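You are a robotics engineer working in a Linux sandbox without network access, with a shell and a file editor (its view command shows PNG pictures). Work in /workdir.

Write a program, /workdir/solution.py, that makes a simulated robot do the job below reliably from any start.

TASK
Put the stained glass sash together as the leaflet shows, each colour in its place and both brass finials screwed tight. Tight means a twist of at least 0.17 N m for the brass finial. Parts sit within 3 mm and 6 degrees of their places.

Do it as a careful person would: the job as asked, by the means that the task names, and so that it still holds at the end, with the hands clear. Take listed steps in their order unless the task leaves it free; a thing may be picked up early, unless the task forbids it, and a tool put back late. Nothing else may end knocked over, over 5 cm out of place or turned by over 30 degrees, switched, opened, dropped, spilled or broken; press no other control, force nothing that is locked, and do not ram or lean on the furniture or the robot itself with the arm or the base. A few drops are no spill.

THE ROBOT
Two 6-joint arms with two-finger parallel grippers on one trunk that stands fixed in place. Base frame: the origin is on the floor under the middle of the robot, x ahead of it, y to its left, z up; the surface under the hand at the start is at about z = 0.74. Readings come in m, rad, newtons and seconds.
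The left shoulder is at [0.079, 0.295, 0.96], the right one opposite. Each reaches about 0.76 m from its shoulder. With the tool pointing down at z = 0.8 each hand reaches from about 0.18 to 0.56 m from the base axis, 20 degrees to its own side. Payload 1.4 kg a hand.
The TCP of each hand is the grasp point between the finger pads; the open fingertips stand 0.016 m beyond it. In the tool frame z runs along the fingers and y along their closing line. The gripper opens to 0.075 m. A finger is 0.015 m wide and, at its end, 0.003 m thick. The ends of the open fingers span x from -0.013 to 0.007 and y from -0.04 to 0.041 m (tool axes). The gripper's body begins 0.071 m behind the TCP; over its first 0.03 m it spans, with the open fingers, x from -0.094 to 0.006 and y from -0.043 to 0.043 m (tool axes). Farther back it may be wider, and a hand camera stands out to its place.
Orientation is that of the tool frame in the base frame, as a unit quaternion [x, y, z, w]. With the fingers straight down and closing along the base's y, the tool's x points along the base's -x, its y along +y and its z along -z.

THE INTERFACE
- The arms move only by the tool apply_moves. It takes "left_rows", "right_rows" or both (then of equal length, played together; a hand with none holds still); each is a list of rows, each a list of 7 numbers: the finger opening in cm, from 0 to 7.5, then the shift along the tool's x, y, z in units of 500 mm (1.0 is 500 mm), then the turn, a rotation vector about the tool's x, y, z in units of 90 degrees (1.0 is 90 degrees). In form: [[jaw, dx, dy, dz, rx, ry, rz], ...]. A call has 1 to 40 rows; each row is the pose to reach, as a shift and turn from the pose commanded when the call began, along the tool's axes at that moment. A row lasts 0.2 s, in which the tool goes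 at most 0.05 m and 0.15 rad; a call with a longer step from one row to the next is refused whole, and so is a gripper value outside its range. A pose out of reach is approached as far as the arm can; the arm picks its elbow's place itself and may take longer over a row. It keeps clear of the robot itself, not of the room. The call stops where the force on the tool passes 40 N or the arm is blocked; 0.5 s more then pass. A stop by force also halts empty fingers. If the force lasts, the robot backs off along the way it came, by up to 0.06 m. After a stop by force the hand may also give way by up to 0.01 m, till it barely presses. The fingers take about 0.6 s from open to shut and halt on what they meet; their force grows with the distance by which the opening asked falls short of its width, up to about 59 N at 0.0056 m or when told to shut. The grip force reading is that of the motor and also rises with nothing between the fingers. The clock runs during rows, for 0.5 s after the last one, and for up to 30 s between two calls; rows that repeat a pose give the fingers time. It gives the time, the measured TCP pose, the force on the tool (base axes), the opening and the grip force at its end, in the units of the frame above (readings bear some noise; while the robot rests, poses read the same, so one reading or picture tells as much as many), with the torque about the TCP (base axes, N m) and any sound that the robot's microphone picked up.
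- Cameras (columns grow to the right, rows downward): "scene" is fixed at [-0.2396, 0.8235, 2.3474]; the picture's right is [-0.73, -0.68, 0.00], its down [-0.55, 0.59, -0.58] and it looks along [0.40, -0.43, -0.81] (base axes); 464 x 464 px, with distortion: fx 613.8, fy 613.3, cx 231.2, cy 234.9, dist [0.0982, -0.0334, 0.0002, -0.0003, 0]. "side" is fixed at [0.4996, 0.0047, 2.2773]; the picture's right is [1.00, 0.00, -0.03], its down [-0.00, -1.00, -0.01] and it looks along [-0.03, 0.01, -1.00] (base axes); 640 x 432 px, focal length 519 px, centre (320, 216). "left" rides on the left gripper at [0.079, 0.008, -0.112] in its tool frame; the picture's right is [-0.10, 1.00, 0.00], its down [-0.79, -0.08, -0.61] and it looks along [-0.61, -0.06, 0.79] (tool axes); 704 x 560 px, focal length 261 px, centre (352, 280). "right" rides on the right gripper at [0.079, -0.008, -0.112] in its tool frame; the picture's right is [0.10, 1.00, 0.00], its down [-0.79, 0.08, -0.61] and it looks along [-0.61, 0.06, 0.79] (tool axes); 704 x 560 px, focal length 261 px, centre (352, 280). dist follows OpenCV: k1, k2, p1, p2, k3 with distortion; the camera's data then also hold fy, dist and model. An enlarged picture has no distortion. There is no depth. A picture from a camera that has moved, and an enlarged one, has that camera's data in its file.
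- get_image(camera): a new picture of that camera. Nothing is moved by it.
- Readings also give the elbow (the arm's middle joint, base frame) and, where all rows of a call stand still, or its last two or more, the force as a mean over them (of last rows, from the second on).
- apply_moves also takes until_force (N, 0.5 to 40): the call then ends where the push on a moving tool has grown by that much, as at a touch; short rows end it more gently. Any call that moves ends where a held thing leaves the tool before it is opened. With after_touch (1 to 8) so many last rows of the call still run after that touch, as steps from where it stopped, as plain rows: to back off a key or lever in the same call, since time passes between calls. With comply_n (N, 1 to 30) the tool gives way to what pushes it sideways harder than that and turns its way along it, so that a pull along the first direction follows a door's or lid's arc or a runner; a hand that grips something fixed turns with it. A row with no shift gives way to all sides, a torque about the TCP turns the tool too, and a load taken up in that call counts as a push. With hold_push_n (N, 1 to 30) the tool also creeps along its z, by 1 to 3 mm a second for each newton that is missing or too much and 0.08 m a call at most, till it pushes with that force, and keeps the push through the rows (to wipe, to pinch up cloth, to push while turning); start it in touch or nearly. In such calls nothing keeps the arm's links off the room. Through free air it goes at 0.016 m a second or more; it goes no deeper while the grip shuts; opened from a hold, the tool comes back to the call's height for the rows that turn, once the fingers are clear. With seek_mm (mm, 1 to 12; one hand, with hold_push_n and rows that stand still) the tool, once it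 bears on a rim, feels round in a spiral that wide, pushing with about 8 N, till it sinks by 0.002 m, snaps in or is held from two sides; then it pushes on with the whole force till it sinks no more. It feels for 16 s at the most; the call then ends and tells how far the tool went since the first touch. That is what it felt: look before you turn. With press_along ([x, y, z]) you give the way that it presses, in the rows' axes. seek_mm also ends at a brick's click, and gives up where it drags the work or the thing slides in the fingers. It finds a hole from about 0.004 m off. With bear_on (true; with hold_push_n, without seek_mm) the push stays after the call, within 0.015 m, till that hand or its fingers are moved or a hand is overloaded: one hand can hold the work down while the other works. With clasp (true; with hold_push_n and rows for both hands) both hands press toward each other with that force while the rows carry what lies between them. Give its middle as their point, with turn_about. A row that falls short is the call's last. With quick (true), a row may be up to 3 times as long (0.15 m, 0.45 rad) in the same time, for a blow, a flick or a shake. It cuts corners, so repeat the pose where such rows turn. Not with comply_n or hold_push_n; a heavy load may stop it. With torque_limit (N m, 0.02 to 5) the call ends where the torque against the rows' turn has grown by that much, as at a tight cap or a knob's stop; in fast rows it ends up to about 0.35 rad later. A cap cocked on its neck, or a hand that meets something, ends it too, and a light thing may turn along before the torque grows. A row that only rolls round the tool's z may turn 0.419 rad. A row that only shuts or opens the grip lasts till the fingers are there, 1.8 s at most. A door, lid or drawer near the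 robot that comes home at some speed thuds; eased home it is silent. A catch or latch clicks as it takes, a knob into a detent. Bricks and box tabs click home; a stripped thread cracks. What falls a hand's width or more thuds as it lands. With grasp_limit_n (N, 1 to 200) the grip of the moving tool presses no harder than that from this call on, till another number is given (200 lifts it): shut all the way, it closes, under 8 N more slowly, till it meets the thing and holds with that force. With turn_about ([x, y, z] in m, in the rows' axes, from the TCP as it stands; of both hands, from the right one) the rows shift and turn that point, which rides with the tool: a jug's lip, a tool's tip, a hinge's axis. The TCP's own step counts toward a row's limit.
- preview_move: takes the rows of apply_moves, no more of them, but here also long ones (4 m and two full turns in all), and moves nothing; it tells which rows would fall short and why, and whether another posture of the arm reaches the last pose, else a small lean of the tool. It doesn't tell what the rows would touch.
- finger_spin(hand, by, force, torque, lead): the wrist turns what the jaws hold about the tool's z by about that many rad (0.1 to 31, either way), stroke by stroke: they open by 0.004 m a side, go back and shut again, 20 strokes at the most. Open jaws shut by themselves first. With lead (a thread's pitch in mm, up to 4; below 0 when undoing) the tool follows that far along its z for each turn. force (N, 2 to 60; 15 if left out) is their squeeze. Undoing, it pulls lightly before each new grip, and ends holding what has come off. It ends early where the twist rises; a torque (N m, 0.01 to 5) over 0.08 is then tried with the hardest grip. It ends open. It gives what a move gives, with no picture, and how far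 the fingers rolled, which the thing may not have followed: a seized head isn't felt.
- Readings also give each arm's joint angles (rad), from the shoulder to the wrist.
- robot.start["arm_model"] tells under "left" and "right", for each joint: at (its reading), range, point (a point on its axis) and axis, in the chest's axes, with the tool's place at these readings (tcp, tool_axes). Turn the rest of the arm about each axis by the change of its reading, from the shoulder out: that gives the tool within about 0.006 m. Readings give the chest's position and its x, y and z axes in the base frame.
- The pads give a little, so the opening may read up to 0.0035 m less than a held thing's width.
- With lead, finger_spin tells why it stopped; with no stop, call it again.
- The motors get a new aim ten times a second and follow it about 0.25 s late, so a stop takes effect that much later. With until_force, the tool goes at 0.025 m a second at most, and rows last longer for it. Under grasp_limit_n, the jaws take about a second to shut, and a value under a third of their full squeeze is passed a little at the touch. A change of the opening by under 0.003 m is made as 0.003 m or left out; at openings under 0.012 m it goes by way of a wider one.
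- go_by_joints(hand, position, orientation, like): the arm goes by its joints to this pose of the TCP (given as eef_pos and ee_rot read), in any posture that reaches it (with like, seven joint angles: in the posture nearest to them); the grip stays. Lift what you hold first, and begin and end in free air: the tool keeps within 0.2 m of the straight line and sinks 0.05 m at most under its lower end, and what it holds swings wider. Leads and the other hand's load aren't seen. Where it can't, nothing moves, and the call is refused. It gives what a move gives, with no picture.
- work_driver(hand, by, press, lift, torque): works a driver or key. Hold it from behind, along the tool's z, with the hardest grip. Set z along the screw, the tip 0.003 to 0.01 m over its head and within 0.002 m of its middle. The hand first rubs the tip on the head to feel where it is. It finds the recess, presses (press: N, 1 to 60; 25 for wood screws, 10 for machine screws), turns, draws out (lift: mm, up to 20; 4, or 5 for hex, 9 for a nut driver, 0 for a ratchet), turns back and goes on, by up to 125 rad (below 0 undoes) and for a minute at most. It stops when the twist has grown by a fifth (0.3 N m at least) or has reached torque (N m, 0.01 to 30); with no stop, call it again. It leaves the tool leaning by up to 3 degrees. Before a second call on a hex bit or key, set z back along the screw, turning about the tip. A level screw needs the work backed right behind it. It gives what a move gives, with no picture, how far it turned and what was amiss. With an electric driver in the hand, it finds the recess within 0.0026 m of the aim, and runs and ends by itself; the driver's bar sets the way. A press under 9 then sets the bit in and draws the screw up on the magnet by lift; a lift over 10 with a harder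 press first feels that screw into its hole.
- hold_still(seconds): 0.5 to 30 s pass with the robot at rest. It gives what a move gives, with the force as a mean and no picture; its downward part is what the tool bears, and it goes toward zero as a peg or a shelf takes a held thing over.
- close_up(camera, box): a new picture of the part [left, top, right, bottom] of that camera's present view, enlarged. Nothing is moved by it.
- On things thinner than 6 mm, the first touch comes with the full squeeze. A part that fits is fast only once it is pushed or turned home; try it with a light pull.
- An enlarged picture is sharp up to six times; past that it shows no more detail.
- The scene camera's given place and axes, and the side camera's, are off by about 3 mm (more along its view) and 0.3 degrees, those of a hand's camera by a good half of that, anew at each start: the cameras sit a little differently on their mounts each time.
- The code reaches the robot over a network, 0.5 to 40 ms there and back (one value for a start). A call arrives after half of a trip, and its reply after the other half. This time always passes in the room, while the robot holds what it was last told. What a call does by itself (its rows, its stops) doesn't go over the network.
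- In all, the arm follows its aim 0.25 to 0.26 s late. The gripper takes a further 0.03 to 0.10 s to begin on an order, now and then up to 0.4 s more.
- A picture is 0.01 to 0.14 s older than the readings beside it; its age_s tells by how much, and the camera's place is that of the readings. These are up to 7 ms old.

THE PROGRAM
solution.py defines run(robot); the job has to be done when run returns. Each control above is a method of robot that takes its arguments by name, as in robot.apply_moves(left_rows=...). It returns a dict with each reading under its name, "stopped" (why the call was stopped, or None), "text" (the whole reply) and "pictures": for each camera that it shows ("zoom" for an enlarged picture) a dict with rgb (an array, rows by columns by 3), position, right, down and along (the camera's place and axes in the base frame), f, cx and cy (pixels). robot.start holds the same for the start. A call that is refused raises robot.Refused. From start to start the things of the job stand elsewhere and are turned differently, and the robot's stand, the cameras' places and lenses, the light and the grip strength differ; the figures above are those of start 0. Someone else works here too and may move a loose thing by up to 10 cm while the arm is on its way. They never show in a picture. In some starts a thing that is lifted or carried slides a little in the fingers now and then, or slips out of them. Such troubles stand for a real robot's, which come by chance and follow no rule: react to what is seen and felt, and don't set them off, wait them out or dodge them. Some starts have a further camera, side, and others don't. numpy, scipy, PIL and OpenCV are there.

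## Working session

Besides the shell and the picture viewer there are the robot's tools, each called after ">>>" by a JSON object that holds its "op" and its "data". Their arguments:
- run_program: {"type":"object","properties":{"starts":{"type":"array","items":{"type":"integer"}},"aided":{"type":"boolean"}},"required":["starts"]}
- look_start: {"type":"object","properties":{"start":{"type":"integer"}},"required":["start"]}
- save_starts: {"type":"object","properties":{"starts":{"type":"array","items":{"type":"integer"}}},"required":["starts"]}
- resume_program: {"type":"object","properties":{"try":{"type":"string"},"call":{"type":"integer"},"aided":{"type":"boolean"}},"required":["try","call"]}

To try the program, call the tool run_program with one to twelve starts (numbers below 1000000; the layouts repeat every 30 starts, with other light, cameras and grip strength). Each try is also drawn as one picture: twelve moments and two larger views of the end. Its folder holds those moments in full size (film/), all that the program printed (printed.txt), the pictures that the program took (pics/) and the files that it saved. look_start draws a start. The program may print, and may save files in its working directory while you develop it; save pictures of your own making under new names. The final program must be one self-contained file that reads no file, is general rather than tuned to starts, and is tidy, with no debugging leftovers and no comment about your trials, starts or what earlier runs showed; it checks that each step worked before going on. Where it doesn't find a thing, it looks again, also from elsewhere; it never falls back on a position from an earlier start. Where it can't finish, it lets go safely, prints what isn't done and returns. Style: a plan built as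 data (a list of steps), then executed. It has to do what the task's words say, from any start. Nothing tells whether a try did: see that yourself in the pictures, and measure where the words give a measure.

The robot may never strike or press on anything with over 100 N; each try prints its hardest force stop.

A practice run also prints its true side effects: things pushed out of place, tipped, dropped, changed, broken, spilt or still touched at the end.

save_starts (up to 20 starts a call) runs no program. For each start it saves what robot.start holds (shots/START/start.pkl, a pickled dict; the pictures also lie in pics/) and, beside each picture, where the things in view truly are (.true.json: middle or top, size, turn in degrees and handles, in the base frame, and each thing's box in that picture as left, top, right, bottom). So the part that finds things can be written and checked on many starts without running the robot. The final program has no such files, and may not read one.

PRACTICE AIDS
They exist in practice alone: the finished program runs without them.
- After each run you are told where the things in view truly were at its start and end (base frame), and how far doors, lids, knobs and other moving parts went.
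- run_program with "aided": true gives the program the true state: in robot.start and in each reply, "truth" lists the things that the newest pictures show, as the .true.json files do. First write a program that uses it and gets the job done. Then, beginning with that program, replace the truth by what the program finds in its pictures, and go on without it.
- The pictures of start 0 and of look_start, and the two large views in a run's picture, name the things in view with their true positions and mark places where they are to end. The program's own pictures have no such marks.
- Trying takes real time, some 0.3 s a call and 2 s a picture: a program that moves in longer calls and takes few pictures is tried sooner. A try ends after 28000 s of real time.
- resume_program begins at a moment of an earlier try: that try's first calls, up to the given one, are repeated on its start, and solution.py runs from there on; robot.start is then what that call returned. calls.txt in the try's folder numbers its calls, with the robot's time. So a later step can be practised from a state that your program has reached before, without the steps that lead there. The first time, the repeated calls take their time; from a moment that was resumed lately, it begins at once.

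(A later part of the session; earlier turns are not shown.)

View /tmp/m.png

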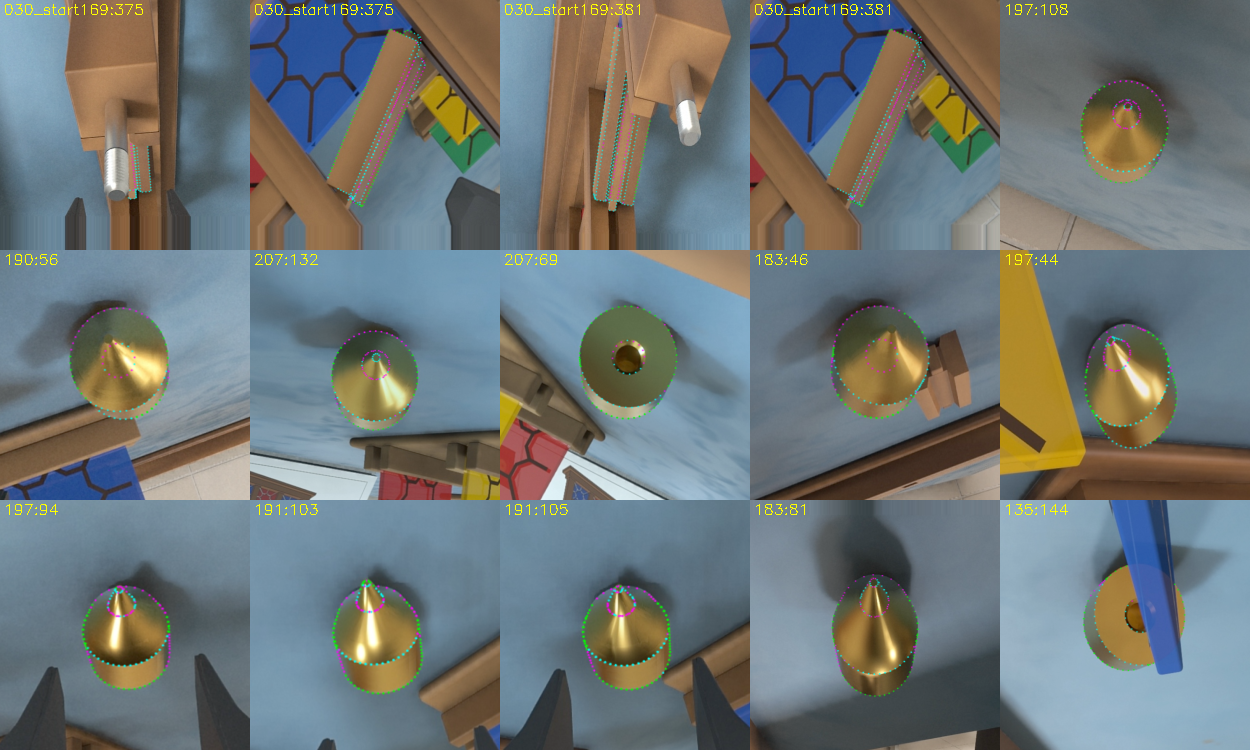

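```bash
cd /workdir && wc -l src/*.py && cat src/h_hands.py
```

```text
   156 src/a_geometry.py
   174 src/b_shapes.py
   241 src/c_model.py
   224 src/d_arm.py
   189 src/e_scene.py
   163 src/f_search.py
    79 src/g_grasps.py
   174 src/h_hands.py
   453 src/i_plan.py
   117 src/j_survey.py
   277 src/k_work.py
   185 src/l_main.py
  2432 total


# ---------------------------------------------------------------------------------------------------------------------
# Looking and moving about.

REST = np.array([-0.6, -0.1, 1.3, 1.45, np.pi / 2, 0])
TRAVEL_PACE = 0.042


class Lost(Trouble):
    def __init__(self, body):
        super().__init__(f"the {body} isn't where it was")
        self.body = body


def corners(*bodies):
    return np.vstack([apply(body.pose(), body.shape.box) for body in bodies])


def in_sight(scene, view, points):
    """Whether most of these points lie in a view, with nothing known before them."""
    rays = points - view.camera.pose()[:3, 3]
    return np.mean(view.shows(*view.project(points)) & (scene.cast(view.camera, rays)[0] > 0.9)) > 0.75


def share_in_sight(eye, points, balls, standing):
    """The share of the points that neither the balls nor, from some way off, the standing bodies hide from the eye."""
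    rays = points - eye - 0.05 * unit(points - eye)
    hits = [body.shape.rough.hits(apply(inverse(T), [eye])[0], rays @ T[:3, :3]) for body, T in standing.items()]
    return np.mean(np.min([ball_hits(eye, points - eye, balls), *hits], axis=0) > 1)


def unsettle(body, mm):
    """Allows that a body has shifted by about so many mm: between the fingers, with its holder, or on the table."""
    if isinstance(body.carrier, Arm):
        body.loosen(doubt([mm, 0.1 * mm, mm], [0.2 * mm, 1.2 * mm, 0.2 * mm]), inverse(body.relative()))
    elif body.carrier:
        body.loosen(doubt([0.3, 0.2, 0.1], 0.2) * max(1, mm))
        unsettle(body.carrier, mm)
    else:
        body.jog(mm, min(mm * 0.05 / body.shape.radius, 30))


def other_poses(body):
    """How else a body may be where it was, each way with its doubt: slid down in the fingers, stuck higher up in its holder,
    or, if it is a lying finial, resting another way."""
    local, radius, centre = body.relative(), body.shape.radius, shift(body.shape.centre)
    if isinstance(body.carrier, Arm):
        down = unit(body.carrier.pose()[2, :3] * [-1, 0, -1])
        return [(shift(slip * down) @ local, doubt(0.3, 0.3)) for slip in np.arange(6 * MM, min(0.045, 0.6 * radius), 6 * MM)]
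    if body.carrier:
        slants = centre @ turn(Y, np.array([0, -20, 20][:3 if body.kind == "cross bar" else 1]) * DEG) @ inverse(centre)
        return [(shift(rise * Z) @ local @ slant, doubt([0.7, 0.3, 4], [0.7, 0.3 / radius, 0.5]))
                for rise in np.arange(8, 41, 8) * MM for slant in slants]
    if body.kind == "finial" and local[2, 2] < 0.5:
        flat = local @ inverse(rest_of("finial", local))
        return [(T, doubt(0, 0)) for rest in RESTS["finial"][:2] for T in flat @ turn(Z, [0, np.pi]) @ rest if not np.allclose(T, local, atol=0.05)]
    return []


def bore_evidence(scene, view, finial):
    """End on, a finial's outline is the same either way round. Where its base should show: from -1 to 1, whether the bore does."""
    T, eye = finial.pose(), view.camera.pose()[:3, 3]
    rings = apply(T, lathe([(r, 0) for r in (2.5, 3.5, 5, 7)], sides=24) * MM)
    if unit(T[:3, 3] - eye) @ T[:3, 2] < 0.5 or not in_sight(scene, view, rings):
        return 0.0
    bore, chamfer, base, beyond = np.log(at_points(view, view.rgb[..., 0], rings, 0) + 15.0).reshape(4, -1)
    step = np.median(np.maximum(np.abs(bore - base), np.abs(chamfer - base)))
    return np.clip(step / (np.median(np.abs(beyond - base)) + 0.03) / 2 - 2, -1, 1)


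class Hands:
    def __init__(self, robot):
        self.robot, self.scene = robot, Scene(robot)
        self.arms = self.scene.arms

    def picture(self, camera, points=None, border=0.02):
        """A view from a camera, enlarged to the points and a border round them."""
        whole = camera.whole
        corner, size = np.zeros(2), whole.size
        if points is not None:
            pixels, depths = whole.project(points)
            reach = border * whole.f / max(depths.min(), 0.05)
            low, high = np.clip([pixels.min(axis=0) - reach, pixels.max(axis=0) + reach], 0, whole.size)
            size = whole.size * np.clip(np.max((high - low) / whole.size), 1 / 6, 1)
            corner = np.clip((low + high - size) / 2, 0, whole.size - size)
        if size[0] > 0.8 * whole.size[0] and camera.carrier:
            reply, name = self.robot.get_image(camera=camera.kind), camera.kind
        else:
            reply, name = self.robot.close_up(camera=camera.kind, box=np.r_[corner, corner + size].astype(int).tolist()), "zoom"
        return View(reply["pictures"][name], camera)

    def locate(self, bodies, arms, spots=None, leeway=0.7, needed=1.0, hidden=False):
        """Looks at bodies, or at spots of them, and corrects the model. They are expected to have shifted by a leeway (mm);
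        failing that, farther, or the cameras aren't quite where they seem, or the first body has taken another pose.
        That one has to be seen, unless it may be hidden; the others may always lie out of sight."""
        scene, first = self.scene, bodies[0]
        views = [self.picture(arm.camera, spot) for arm in arms for spot in spots or [corners(*bodies)]]
        before, tried, ambiguous = scene.save(), [], first.kind == "finial" and not first.carrier
        for mm, astray, other in [(leeway, [], ()), (4, [], ()), (leeway, arms, ()), (11, [], ()), *[(4, [], way) for way in other_poses(first)]]:
            if other:
                first.put(first.carrier, *other)
            for body in bodies:
                unsettle(body, mm)
            for arm in astray:
                arm.mistrust()
            supports = fit(scene, views, scene.bodies)
            shares = [certainty(supports, body) if body in supports or body is first and (tried or not hidden) else 2.1 for body in bodies]
            merit = np.mean(shares) + 2 * np.mean(list(supports.values()) or [0]) - 0.1 * min(len(tried), 3) - 0.2 * bool(astray)
            if ambiguous:
                merit += 1.5 * sum(bore_evidence(scene, view, first) for view in views)
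            tried.append((merit - 9 * (min(shares) < needed), shares, scene.save()))
            scene.restore(before)
            if min(shares) > 2 and np.median(list(supports.values()) or [1]) > SEEN_WELL and not ambiguous:
                break
        _, shares, after = max(tried, key=lambda result: result[0])
        if min(shares) < needed:
            raise Lost(bodies[np.argmin(shares)])
        scene.restore(after)

    def travel(self, arm, goal, alone=False):
        """Goes to a posture through free air; the other arm makes way if it has to."""
        other = arm.other
        if np.isnan(goal).any():
            raise Trouble(f"the {arm} can't reach that far")
        if np.abs(goal - arm.q).max() < 0.02:
            return
        if arm.astray:
            arm.resume()
        way = np.linspace(arm.q, goal, 8)[1:]
        if not alone and arm_gaps(arm, way, other.balls()).min() < ARMS_APART + 0.045 and not self.scene.held(other):
            try:
                self.travel(other, REST, alone=True)
            except NoWay:
                self.travel(arm, REST, alone=True)
                self.travel(other, REST, alone=True)
        arm.follow(find_path(self.scene, arm, goal), TRAVEL_PACE)

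    def withdraw(self, arm, way):
        """Backs an open hand off in a straight line till nothing is between its fingers."""
        tools = shift(np.arange(0.02, 0.15, 0.01)[:, None] * way) @ arm.pose()
        q = arm.solve(tools, margin=0.4)
        reached = ~np.isnan(q).any(axis=1)
        if reached.any():
            clear = hand_gaps(arm, q[reached], 0, self.scene.poses()) > 0.015
            arm.glide(tools[reached][clear.argmax() if clear.any() else -1])

    def watch(self, arm, points, busy=(), along=None, distances=(0.25, 0.3, 0.35, 0.42)):
        """Brings a hand's camera to where it sees the points, best along a line, clear of the other arm's busy postures."""
        scene, other, target = self.scene, arm.other, points.mean(axis=0)
        heading, dip, distance, roll, aside = grid(np.arange(0, 360, 15) * DEG, np.array([15, 30, 45, 60, 80]) * DEG, distances,
                                                   (-0.9, -0.45, 0, 0.45, 0.9), (0, 15 * DEG)).T
        eyes = shift(target) @ turn(Z, heading) @ turn(Y, np.pi / 2 + dip) @ shift(-distance[:, None] * Z)
        q = arm.solve(eyes @ turn(Z, roll) @ turn(Y, aside) @ shift(-arm.camera.local[:3, 3]), margin=1.5)
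        q = np.vstack([q[~np.isnan(q).any(axis=1)], arm.q])
        cameras = arm.links(q)[:, 6] @ arm.camera.local
        sights = apply(inverse(cameras), [target])[:, 0]
        costs = 3 * np.linalg.norm(sights, axis=1) + 0.15 * np.linalg.norm(q - arm.q, axis=1) + 0.2 * np.any(q != arm.q, axis=1)
        costs[(unit(sights) @ unit(np.array([0, -0.45, 1])) < 0.93) | (sights[:, 2] < 0.8 * min(distances) - 0.03)] = np.inf
        if along is not None:
            costs += 2 * (1 - (unit(target - cameras[:, :3, 3]) @ along) ** 2)
        hiding, standing, barred = other.balls(), scene.poses(), 0
        balls = np.vstack([hiding, *[other.balls(posture) for posture in busy if not np.isnan(posture).any()]])
        screens = {body: T for body, T in standing.items() if np.linalg.norm(body.centre() - target) > body.shape.radius}
        for k in np.argsort(costs)[:np.isfinite(costs).sum()]:
            if (arm_gaps(arm, q[k][None], balls)[0] > ARMS_APART + 0.005 and share_in_sight(cameras[k, :3, 3], points, hiding, screens) > 0.7
                    and hand_gaps(arm, q[k][None], arm.width, standing)[0] > 0.02):
                with contextlib.suppress(NoWay):
                    self.travel(arm, q[k], alone=True)
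                    return [arm]
                barred += 1
                if barred > 2:
                    break
        return []
```

```bash
cd /workdir && cat src/k_work.py src/l_main.py
```

```text
# ---------------------------------------------------------------------------------------------------------------------
# Handling: taking a part, setting it down, setting it into a seat, and screwing a finial down.

PECKS = np.array([[0, 0], [0, 0], [0.7, 0], [-0.7, 0], [0, 0.6], [0, -0.6], [1.4, 0], [-1.4, 0]]) * MM
EMPTY, STROKE_OPENING = 1.2 * MM, 36 * MM
Stroke = namedtuple("Stroke", "grip pace torque")
RUNNING_STROKE, FIRM_STROKE, PITCH = Stroke(25, 0.04, 0.22), Stroke(45, 0.008, 0.24), 1 * MM


def is_tight(strokes):
    """Judges by the firm strokes, newest first, each as the height before it and whether it reached the torque. A tight finial
    is down and has stopped the hand twice, or has sunk no more while the firm fingers slid round it."""
    heights, stops = zip(*strokes) if strokes else ((), ())
    return (sum(stops[:2]) == 2 or len(heights) > 4 and heights[4] - heights[0] < 0.2 * MM) and heights[0] < 2.5 * MM


def squared(body, local, grasp):
    """The pose that a body takes in the hand when the fingers press it square and into their middle."""
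    across = local[1, :3]
    if body.kind == "finial" and abs(across[2]) < 0.8:
        across = unit(across * [1, 1, 0])
    else:
        across = np.sign(across) * (np.abs(across) == np.abs(across).max())
    point, axis = apply(local, [grasp.points])[0], np.cross(local[:3, :3] @ across, Y)
    return shift(point * [1, 0, 1]) @ turn(unit(axis), np.arcsin(np.linalg.norm(axis))) @ shift(-point) @ local


def backed_off(tool, length):
    return shift(length * way_out(tool)) @ tool


class Fitting:
    """A part on its way to a goal in a holder. Its seat is the middle of its underside there, in the holder's axes."""

    def __init__(self, step, arm, part, holder, goal):
        box = apply(goal, part.shape.box)
        self.step, self.arm, self.part, self.holder, self.goal = step, arm, part, holder, goal
        self.socket, self.length = shift([*box[:, :2].mean(axis=0), box[:, 2].min()]), np.ptp(box[:, 0]) / 2
        self.twist, self.lever = inverse(self.socket) @ goal, max(0.03, self.length)
        self.entry, self.inside = step.entry * MM, step.inside * MM

    def seat(self, height=0.0):
        return self.holder.pose() @ self.socket @ shift(height * Z)

    def tool(self, height, aside=(0, 0)):
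        return self.seat(height) @ shift([*aside, 0]) @ self.twist @ inverse(self.part.relative())

    def foot(self):
        return (self.part.relative() @ inverse(self.twist))[:3, 3]

    def height(self):
        return (inverse(self.seat()) @ self.part.pose() @ inverse(self.twist))[2, 3]

    def slant(self):
        return np.arccos(min(1, (inverse(self.seat()) @ self.part.pose() @ inverse(self.twist))[2, 2]))

    def release(self):
        """The height down to which the hand can follow the part."""
        grasp, fall = self.twist @ inverse(self.part.relative()), self.step.fall * MM
        return fall and min(lowest_heights(self.step, grasp[None], self.arm.width + 3 * MM)[0], fall)

    def spots(self):
        """The places to look at closely, each as the corners of a box."""
        boxes = [span(0.02, x * MM) for x in (-STUD_X, STUD_X)] if self.step.kind == "head rail" else [span(2 * self.length)]
        return [apply(self.seat(self.entry), grid(xs, span(0.02), (-0.005, 0.02))) for xs in boxes]


class Worker(Surveyor):
    def __init__(self, robot):
        super().__init__(robot)
        self.frame = self.groups[0][0]
        self.planner, self.origins, self.whereabouts = Planner(self.scene, self.frame), {}, {}

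    def settle(self, arm, target, point=FINGERTIP, within=0.7 * MM, yaw_weight=0.04):
        """Steers till a point of the tool is over its place."""
        for _ in range(4):
            miss, twist = arm.miss(target, point), as_twist(target @ inverse(arm.pose()))[3:]
            if np.linalg.norm(miss * [1, 1, 0.25]) < within and np.linalg.norm(twist * [0.04, 0.04, yaw_weight]) < within:
                break
            arm.steer(target, point, yaw_weight)

    def take(self, way):
        """Closes a hand on a body, looking at it on the way."""
        arm, body, grasp = way.arm, way.body, way.grasp
        if min(hand_gaps(arm, arm.q[None], opening, self.scene.poses())[0] for opening in (0, grasp.openings)) < 8 * MM:
            self.travel(arm, REST)
        arm.jaw = arm.width = grasp.openings
        self.travel(arm, arm.solve(backed_off(body.pose() @ grasp.poses, 0.045), margin=0.7))
        for length in (0.016, 0):
            expected = inverse(arm.pose()) @ body.pose() @ grasp.poses
            spot = apply(body.pose(), grasp.points + grid(*[span(min(0.12, 2 * body.shape.radius))] * 3))
            self.locate([body], [arm], [spot], hidden=not length)
            surprise = as_twist(inverse(arm.pose() @ expected) @ body.pose() @ grasp.poses)
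            if np.linalg.norm(surprise * np.repeat([1, 0.05], 3)) > 8 * MM + length / 2:
                raise Trouble(f"the {body} stands a little elsewhere")
            arm.glide(backed_off(body.pose() @ grasp.poses, length))
        self.settle(arm, body.pose() @ grasp.poses, within=1.2 * MM)
        self.origins.setdefault(body, (body.carrier, body.relative()))
        if body.kind == "rack":
            arm.grip(grasp.widths - 2.5 * MM * (not grasp.rough), 12)
        else:
            arm.grip(0)
        if not -3 * MM < arm.width - grasp.widths < 3 * MM + 8 * MM * grasp.rough or arm.width < EMPTY:
            arm.grip(grasp.openings)
            raise Lost(body)
        self.whereabouts[body] = [(body.carrier, body.relative())]
        local = inverse(arm.pose()) @ body.pose()
        body.put(arm, local if slides(body, grasp) else squared(body, local, grasp), doubt(0.3, 0.3))
        unsettle(body, 4 if grasp.rough else 1.5)
        if not slides(body, grasp):
            arm.burden = [(5, LINKS[5] + apply(body.relative(), [body.shape.centre])[0], MASSES[body.kind.split()[-1]])]

    def extract(self, arm, body):
        """Lifts a held part straight up till it is free, or as far as the arm can."""
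        lifts = shift(np.arange(0.01, 0.17, 0.005)[:, None] * Z)
        lifts = lifts[:1 + np.sum(~np.isnan(arm.solve(lifts[1:] @ arm.pose(), margin=0.3)).any(axis=1))]
        free = gaps(apply(lifts @ body.pose(), body.shape.skin), 0, self.scene.poses([body])) > 8 * MM
        arm.trace((lifts @ arm.pose())[:np.r_[free, True].argmax() + 1], 0.008, learn=False)

    def let_go(self, arm, opening):
        arm.burden = []
        arm.follow([arm.q], 0.01, learn=False)
        arm.grip(opening)

    def set_down(self, arm, tool, opening):
        """Lowers what a hand holds onto the table, lets go, and looks where it has come to rest."""
        body, tool = self.scene.held(arm), shift(-1.5 * MM * Z) @ tool
        arm.glide(tool, 0.006, learn=False)
        arm.steer(tool, FINGERTIP, learn=False)
        T = at_rest(body.kind, body.pose())
        self.let_go(arm, opening)
        body.put(None, T)
        body.jog(2, 2)
        self.whereabouts.pop(body)
        self.withdraw(arm, way_out(arm.pose()))
        self.locate([body], [arm], leeway=1)

    def carry(self, way):
        """Takes a body and sets it down on the table."""
        arm, body, grasp = way.arm, way.body, way.grasp
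        level = body.kind in LEVEL_LOADS
        path = self.planner.level_path(arm, body, grasp, self.scene.poses(), way.goal) if level else None
        if level and path is None:
            raise Trouble(f"there is no free way for the {body}")
        if arm_gaps(arm, arm.solve(way.goal @ grasp.poses, margin=0)[None], arm.other.balls())[0] < ARMS_APART + 0.08:
            self.travel(arm.other, REST)
        self.take(way)
        tool = way.goal @ (grasp.poses if level or grasp.rough else inverse(body.relative()))
        if level:
            arm.glide(path[0] @ grasp.poses, 0.006, learn=False)
            arm.trace(path @ grasp.poses, 0.008, learn=False)
        else:
            self.extract(arm, body)
            self.travel(arm, arm.solve(shift(0.02 * Z) @ tool, margin=0.5))
            if not grasp.rough:
                self.locate([body], [arm])
                tool = way.goal @ inverse(body.relative())
        self.set_down(arm, tool, grasp.openings)

    def align(self, fitting, eyes, height):
        """Brings the part over its entry, by eye."""
        arm = fitting.arm
        for _ in range(3):
            self.settle(arm, fitting.tool(height), fitting.foot(), 0.6 * MM, fitting.lever)
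            foreseen = fitting.tool(height)
            self.locate([fitting.part, fitting.holder], eyes, fitting.spots(), leeway=0.5)
            if np.linalg.norm(apply(inverse(foreseen) @ fitting.tool(height), [fitting.foot()]) - fitting.foot()) < 1.2 * MM:
                break

    def is_square(self, fitting, eyes):
        """Looks whether the part has stayed upright; one that rests on a rim with one end turns in the fingers instead."""
        with contextlib.suppress(Lost):
            self.locate([fitting.part, fitting.holder], eyes, fitting.spots(), leeway=1)
        return fitting.slant() < 4 * DEG

    def enter(self, fitting, eyes, start, aside, pushes):
        """Lowers the part in short steps till it is inside; where it sticks, pushes and wiggles it. Tells whether it got in."""
        arm, foot, stalls = fitting.arm, fitting.foot(), 0
        self.settle(arm, fitting.tool(start, aside), foot, 0.4 * MM, fitting.lever)
        while fitting.height() > fitting.inside:
            before = fitting.height()
            caught = before < fitting.entry - 2 * MM
            if stalls < 2:
                arm.steer(fitting.tool(before - (3.5 + 2 * stalls) * MM, aside), foot, fitting.lever, learn=False)
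            elif (stalls < 4 and pushes or stalls < 6 and caught) and (stalls > 2 or self.is_square(fitting, eyes)):
                arm.press(-min(3 * stalls - 2, 7) * Z + caught * (-1) ** stalls * min(stalls, 4) * fitting.seat()[:3, 0], foot)
            else:
                return False
            stalls = 0 if before - fitting.height() > (1 if stalls < 2 else 2.5) * MM else stalls + 1
        return self.is_square(fitting, eyes)

    def lower(self, fitting):
        """Lowers the part as far as the hand can follow it. Tells whether it got deep enough to be let go."""
        arm, end = fitting.arm, fitting.release()
        for _ in range(6):
            before = fitting.height()
            if before < end + 1.5 * MM:
                break
            arm.glide(fitting.tool(max(end, before - 0.04)), 0.007, learn=False)
            if before - fitting.height() < 1 * MM:
                arm.press(-6 * Z, fitting.foot())
                if before - fitting.height() < 2 * MM:
                    break
        return fitting.height() < max(end + 4 * MM, 0.7 * fitting.entry)

    def insert(self, fitting):
        """Brings a held part to its seat, watched by the other hand's camera, and lets it go in there."""
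        arm, part, holder = fitting.arm, fitting.part, fitting.holder
        self.travel(arm, arm.solve(fitting.tool(fitting.entry + 0.022), margin=0.5))
        busy = arm.solve(np.array([fitting.tool(fitting.entry), fitting.tool(fitting.release())]), margin=0)
        eyes = [arm] + self.watch(arm.other, np.vstack(fitting.spots()), busy, arm.pose()[:3, 1])
        self.locate([part, holder], eyes, [corners(part, holder)])
        self.align(fitting, eyes, fitting.entry + (15 if fitting.step.fall or fitting.entry > 0.06 else 7) * MM)
        self.whereabouts[part].insert(0, (holder, fitting.goal))
        start = fitting.entry + 3 * MM
        for attempt, aside in enumerate(PECKS):
            if self.enter(fitting, eyes, start, aside, attempt > 1) and self.lower(fitting):
                break
            start = min(fitting.entry, fitting.height() + fitting.length * fitting.slant() + 2 * MM) + 3 * MM
            arm.glide(fitting.tool(start + 2 * MM), 0.005, learn=False)
            self.locate([part, holder], eyes, fitting.spots(), leeway=1)
        else:
            raise Trouble(f"the {part} doesn't go in")
        self.let_go(arm, arm.width + 13 * MM)
        part.put(*self.whereabouts.pop(part)[0], doubt([0.5, 0.5, 3], 0.7))
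        self.withdraw(arm, Z)
        self.locate([part], [arm] + self.watch(arm.other, corners(part), along=arm.pose()[:3, 1]), leeway=1.5)

    def transfer(self, way, step):
        """Takes a part and sets it into a holder."""
        self.take(way)
        self.extract(way.arm, way.body)
        self.insert(Fitting(step, way.arm, way.body, way.holder, way.goal))

    def twist(self, arm, tools, grip, pace, torque):
        """Grips a finial, turns it through these poses and lets go. Tells whether the torque was reached on the way."""
        self.settle(arm, tools[0], within=1 * MM)
        arm.grip(0, grip)
        if abs(arm.width - 24 * MM) > 3 * MM:
            raise Trouble("the fingers didn't close on the finial")
        try:
            arm.trace(shift(-1 * MM * Z) @ tools[1:], pace, learn=False, torque_limit=torque)
        except Stopped:
            pass
        reason = arm.reply["stopped"] or ""
        arm.grip(STROKE_OPENING)
        return "torque grew" in reason

    def screw(self, step, finial):
        """Runs a finial down its stud in strokes; just over the head rail, goes on with slow, firm ones till it is tight."""
        arm, angles = max(((arm, stroke_angles(arm, self.frame.pose() @ seat_of(step))) for arm in self.arms), key=lambda pair: len(pair[1]))
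        if len(angles) < 10:
            raise Trouble("no hand reaches the finial")
        fitting = Fitting(step, arm, finial, self.frame, seat_of(step, -THREAD * MM))
        turns = turn(Z, angles) @ FINIAL_GRASP
        arm.jaw = arm.width = STROKE_OPENING
        self.travel(arm, arm.solve(fitting.seat(0.035) @ turns[0], margin=0.5))
        eyes = [arm] + self.watch(arm.other, fitting.spots()[0], arm.solve(fitting.seat() @ turns[::6], margin=0), arm.pose()[:3, 0])
        self.locate([finial, self.frame], eyes, fitting.spots(), leeway=1.5)
        arm.glide(fitting.seat(fitting.height()) @ turns[0])
        stopped, firm_strokes = False, []
        for _ in range(1200 // len(angles)):
            height = fitting.height()
            free_run = np.sum(angles[0] - angles < 2 * np.pi * (height - 0.5 * MM) / PITCH)
            firm = stopped or free_run < 10
            tools = fitting.seat(height) @ turns[:12 if firm else free_run]
            stopped = self.twist(arm, tools, *(FIRM_STROKE if firm else RUNNING_STROKE))
            firm_strokes = [(height, stopped), *firm_strokes] if firm else []
            if is_tight(firm_strokes):
                return self.withdraw(arm, Z)
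            reached = np.argmax(np.trace(inverse(arm.pose()) @ tools, axis1=1, axis2=2))
            arm.trace(tools[reached::-1], 0.09, quick=True)
            finial.loosen(doubt([0, 0, 1], 0))
            self.locate([finial, self.frame], eyes, fitting.spots(), leeway=1)
        raise Trouble("the finial doesn't get tight")


# ---------------------------------------------------------------------------------------------------------------------
# The job: its tasks, what is done when one of them fails, and the plan.

Task = namedtuple("Task", "words action arguments")
ATTEMPTS = 12


class Builder(Worker):
    def __init__(self, robot):
        super().__init__(robot)
        self.site, self.seated = np.eye(4), {}

    def open_steps(self):
        return [step for step in STEPS if step not in self.seated or self.seated[step].carrier is not self.frame]

    def prepare(self):
        """Brings the frame to where the hands reach its seats, and the parts to where they can be taken. Where a rough grasp
        leaves a thing isn't known beforehand, so the rest is then planned anew."""
        for _ in range(8):
            self.site, moves = self.planner.best_preparation(self.open_steps(), self.site)
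            for move in moves:
                if move.holder:
                    self.transfer(move, SHELVING)
                else:
                    self.carry(move)
                if move.grasp.rough:
                    break
            else:
                return

    def fetch(self, step):
        """The way to take a step's part and set it in; where there is none, things are moved first."""
        for gap in LEAST_GAPS:
            standing, self.planner.least_gap = self.scene.poses(), gap
            parts = [part for other, part in self.planner.jobs(self.open_steps(), standing) if other.kind == step.kind]
            way = next(filter(None, (self.planner.fitting(step, part, standing) for part in parts)), None)
            if way:
                return way
            self.prepare()
        raise Trouble(f"no hand can bring a {step.kind} to its seat")

    def sits(self, step):
        T = inverse(seat_of(step)) @ self.seated[step].relative()
        return np.linalg.norm(T[:2, 3]) < 2.5 * MM and T[2, 3] < 2.5 * MM and T[2, 2] > np.cos(5 * DEG)

    def install(self, step):
        """Sets a part into the frame and sees that it sits there. One that was left stuck is drawn out and set in again."""
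        if step in self.open_steps():
            way = self.fetch(step)
            self.seated[step] = way.body
        else:
            part = self.seated[step]
            self.locate([part], self.watch_any(part), leeway=1.5)
            way = not self.sits(step) and self.planner.fitting(step, part, self.scene.poses())
        if way:
            self.transfer(way, step)
        if not self.sits(step):
            raise Trouble(f"the {step.kind} doesn't sit in its place")

    def tighten(self, step):
        self.screw(step, self.seated[step])

    def put_back(self, body):
        """Brings a rack or the block back to where it stood, in stages if need be."""
        home = self.origins[body][1]
        x, y, yaw = grid(*[np.arange(-0.03, 0.031, 0.006)] * 2, (0, -0.2, 0.2)).T
        order = np.argsort(np.hypot(x, y) + 0.03 * np.abs(yaw))
        goals = (home @ shift(np.column_stack([x, y, 0 * x])) @ turn(Z, yaw))[order[np.hypot(x, y)[order] < 0.031]]
        for gap in LEAST_GAPS:
            away, standing, self.planner.least_gap = as_twist(inverse(home) @ body.pose()), self.scene.poses(), gap
            if np.linalg.norm(away[:3]) < 0.04 and abs(away[5]) < 24 * DEG:
                return
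            way = self.planner.carrying(body, standing, goals) or self.planner.carrying(body, standing, between(home, body.pose(), 8)[:5])
            if way:
                self.carry(way)
        raise Trouble(f"the {body} isn't back in its place")

    def tidy(self):
        for body in self.scene.all("rack") + self.scene.all("block"):
            if body in self.origins:
                self.put_back(body)
        for arm in self.arms:
            self.travel(arm, REST)

    def watch_any(self, body):
        """Brings the cameras of the free hands to where they see a body."""
        return [eye for arm in self.arms if not self.scene.held(arm) for eye in self.watch(arm, corners(body))]

    def put_away(self, arm, body):
        """Gets rid of what a hand holds: back into its holder, or onto the table."""
        holder, local = self.whereabouts[body][-1]
        if body.kind in LEVEL_LOADS:
            return self.set_down(arm, at_rest(body.kind, body.pose()) @ inverse(body.relative()), arm.width + 16 * MM)
        self.extract(arm, body)
        if holder:
            try:
                return self.insert(Fitting(SHELVING, arm, body, holder, local))
            except Lost:
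                self.extract(arm, body)
        places = self.planner.free_places(body, rest_of(body.kind, local) if not holder else np.eye(4), [self.scene.poses()])
        tools = np.vstack([local[None][:not holder], places[:300]]) @ inverse(body.relative())
        q = arm.solve(shift([[[0, 0, 0]], [[0, 0, 0.02]]]) @ tools, margin=0.5)
        for k in np.flatnonzero(~np.isnan(q).any(axis=(0, 2))):
            if hand_gaps(arm, q[:, k], arm.width + 16 * MM, self.scene.poses([body]), 3 * MM).min() > 0:
                self.travel(arm, q[1, k])
                return self.set_down(arm, tools[k], arm.width + 16 * MM)
        raise Trouble(f"there is no place to put the {body}")

    def refind(self, body, places):
        """Looks for a body in the places where it may be, and failing that all over the table."""
        for carrier, local in places:
            body.put(carrier, local, doubt(1, 1) * bool(carrier))
            eyes = self.watch_any(body)
            try:
                if eyes:
                    return self.locate([body], eyes, leeway=1.5, needed=PROVEN / SEEN_WELL)
            except Lost:
                pass
        self.lose(body)

    def recover(self, trouble):
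        """Empties and frees the hands, and finds again what has been moved or dropped."""
        lost = {}
        if isinstance(trouble, Lost) and not isinstance(trouble.body.carrier, Arm):
            lost = {body: [(body.carrier, body.relative())] for body in (trouble.body.carrier, trouble.body) if body}
        for arm in self.arms:
            body = self.scene.held(arm)
            if body:
                if body.kind != "rack":
                    arm.grip(0)
                if arm.width > EMPTY:
                    self.put_away(arm, body)
                    continue
                arm.burden, lost[body] = [], self.whereabouts.pop(body)
                body.put(*lost[body][-1], doubt(1, 1))
            if hand_gaps(arm, arm.q[None], 0, self.scene.poses())[0] < 0.012:
                arm.grip(max(arm.jaw, arm.width + 10 * MM * (arm.jaw == 0)))
                self.withdraw(arm, way_out(arm.pose()))
        for body, places in lost.items():
            if body in self.scene.bodies:
                self.refind(body, places)
        self.look_round(0, True)

    def achieve(self, task):
        """Tries a task, and again after each failure has been dealt with. Tells whether it got done."""
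        trouble = None
        for attempt in range(ATTEMPTS):
            try:
                if trouble:
                    self.recover(trouble)
                self.planner.variety = min(0.4 * attempt, 1.5)
                task.action(self, *task.arguments)
                return True
            except (Trouble, ValueError, IndexError) as failure:
                trouble = failure
                print(f"Couldn't {task.words} yet: {trouble}.")
        return False

    def give_up(self):
        """Lets go of what is still held and clears the hands, as far as that can be done safely."""
        self.missing = []
        self.achieve(Task("empty the hands", Builder.recover, [None]))
        self.achieve(PLAN[-1])


PLAN = [
    Task("find the parts", Builder.survey, []),
    Task("bring the frame and the parts in reach", Builder.prepare, []),
    *[Task(f"set in the {step.kind} at {step.x} mm", Builder.install, [step]) for step in STEPS if step.kind != "finial"],
    *[Task(f"{words} the finial at {step.x} mm", action, [step]) for step in STEPS if step.kind == "finial"
      for words, action in (("put on", Builder.install), ("tighten", Builder.tighten))],
    Task("put the racks back and clear the hands", Builder.tidy, []),
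]


def run(robot):
    builder = Builder(robot)
    for number, task in enumerate(PLAN):
        if not builder.achieve(task):
            builder.give_up()
            print("Not done:", "; ".join(task.words for task in PLAN[number:]))
            return
    print("The sash is put together and both finials are tight.")
```

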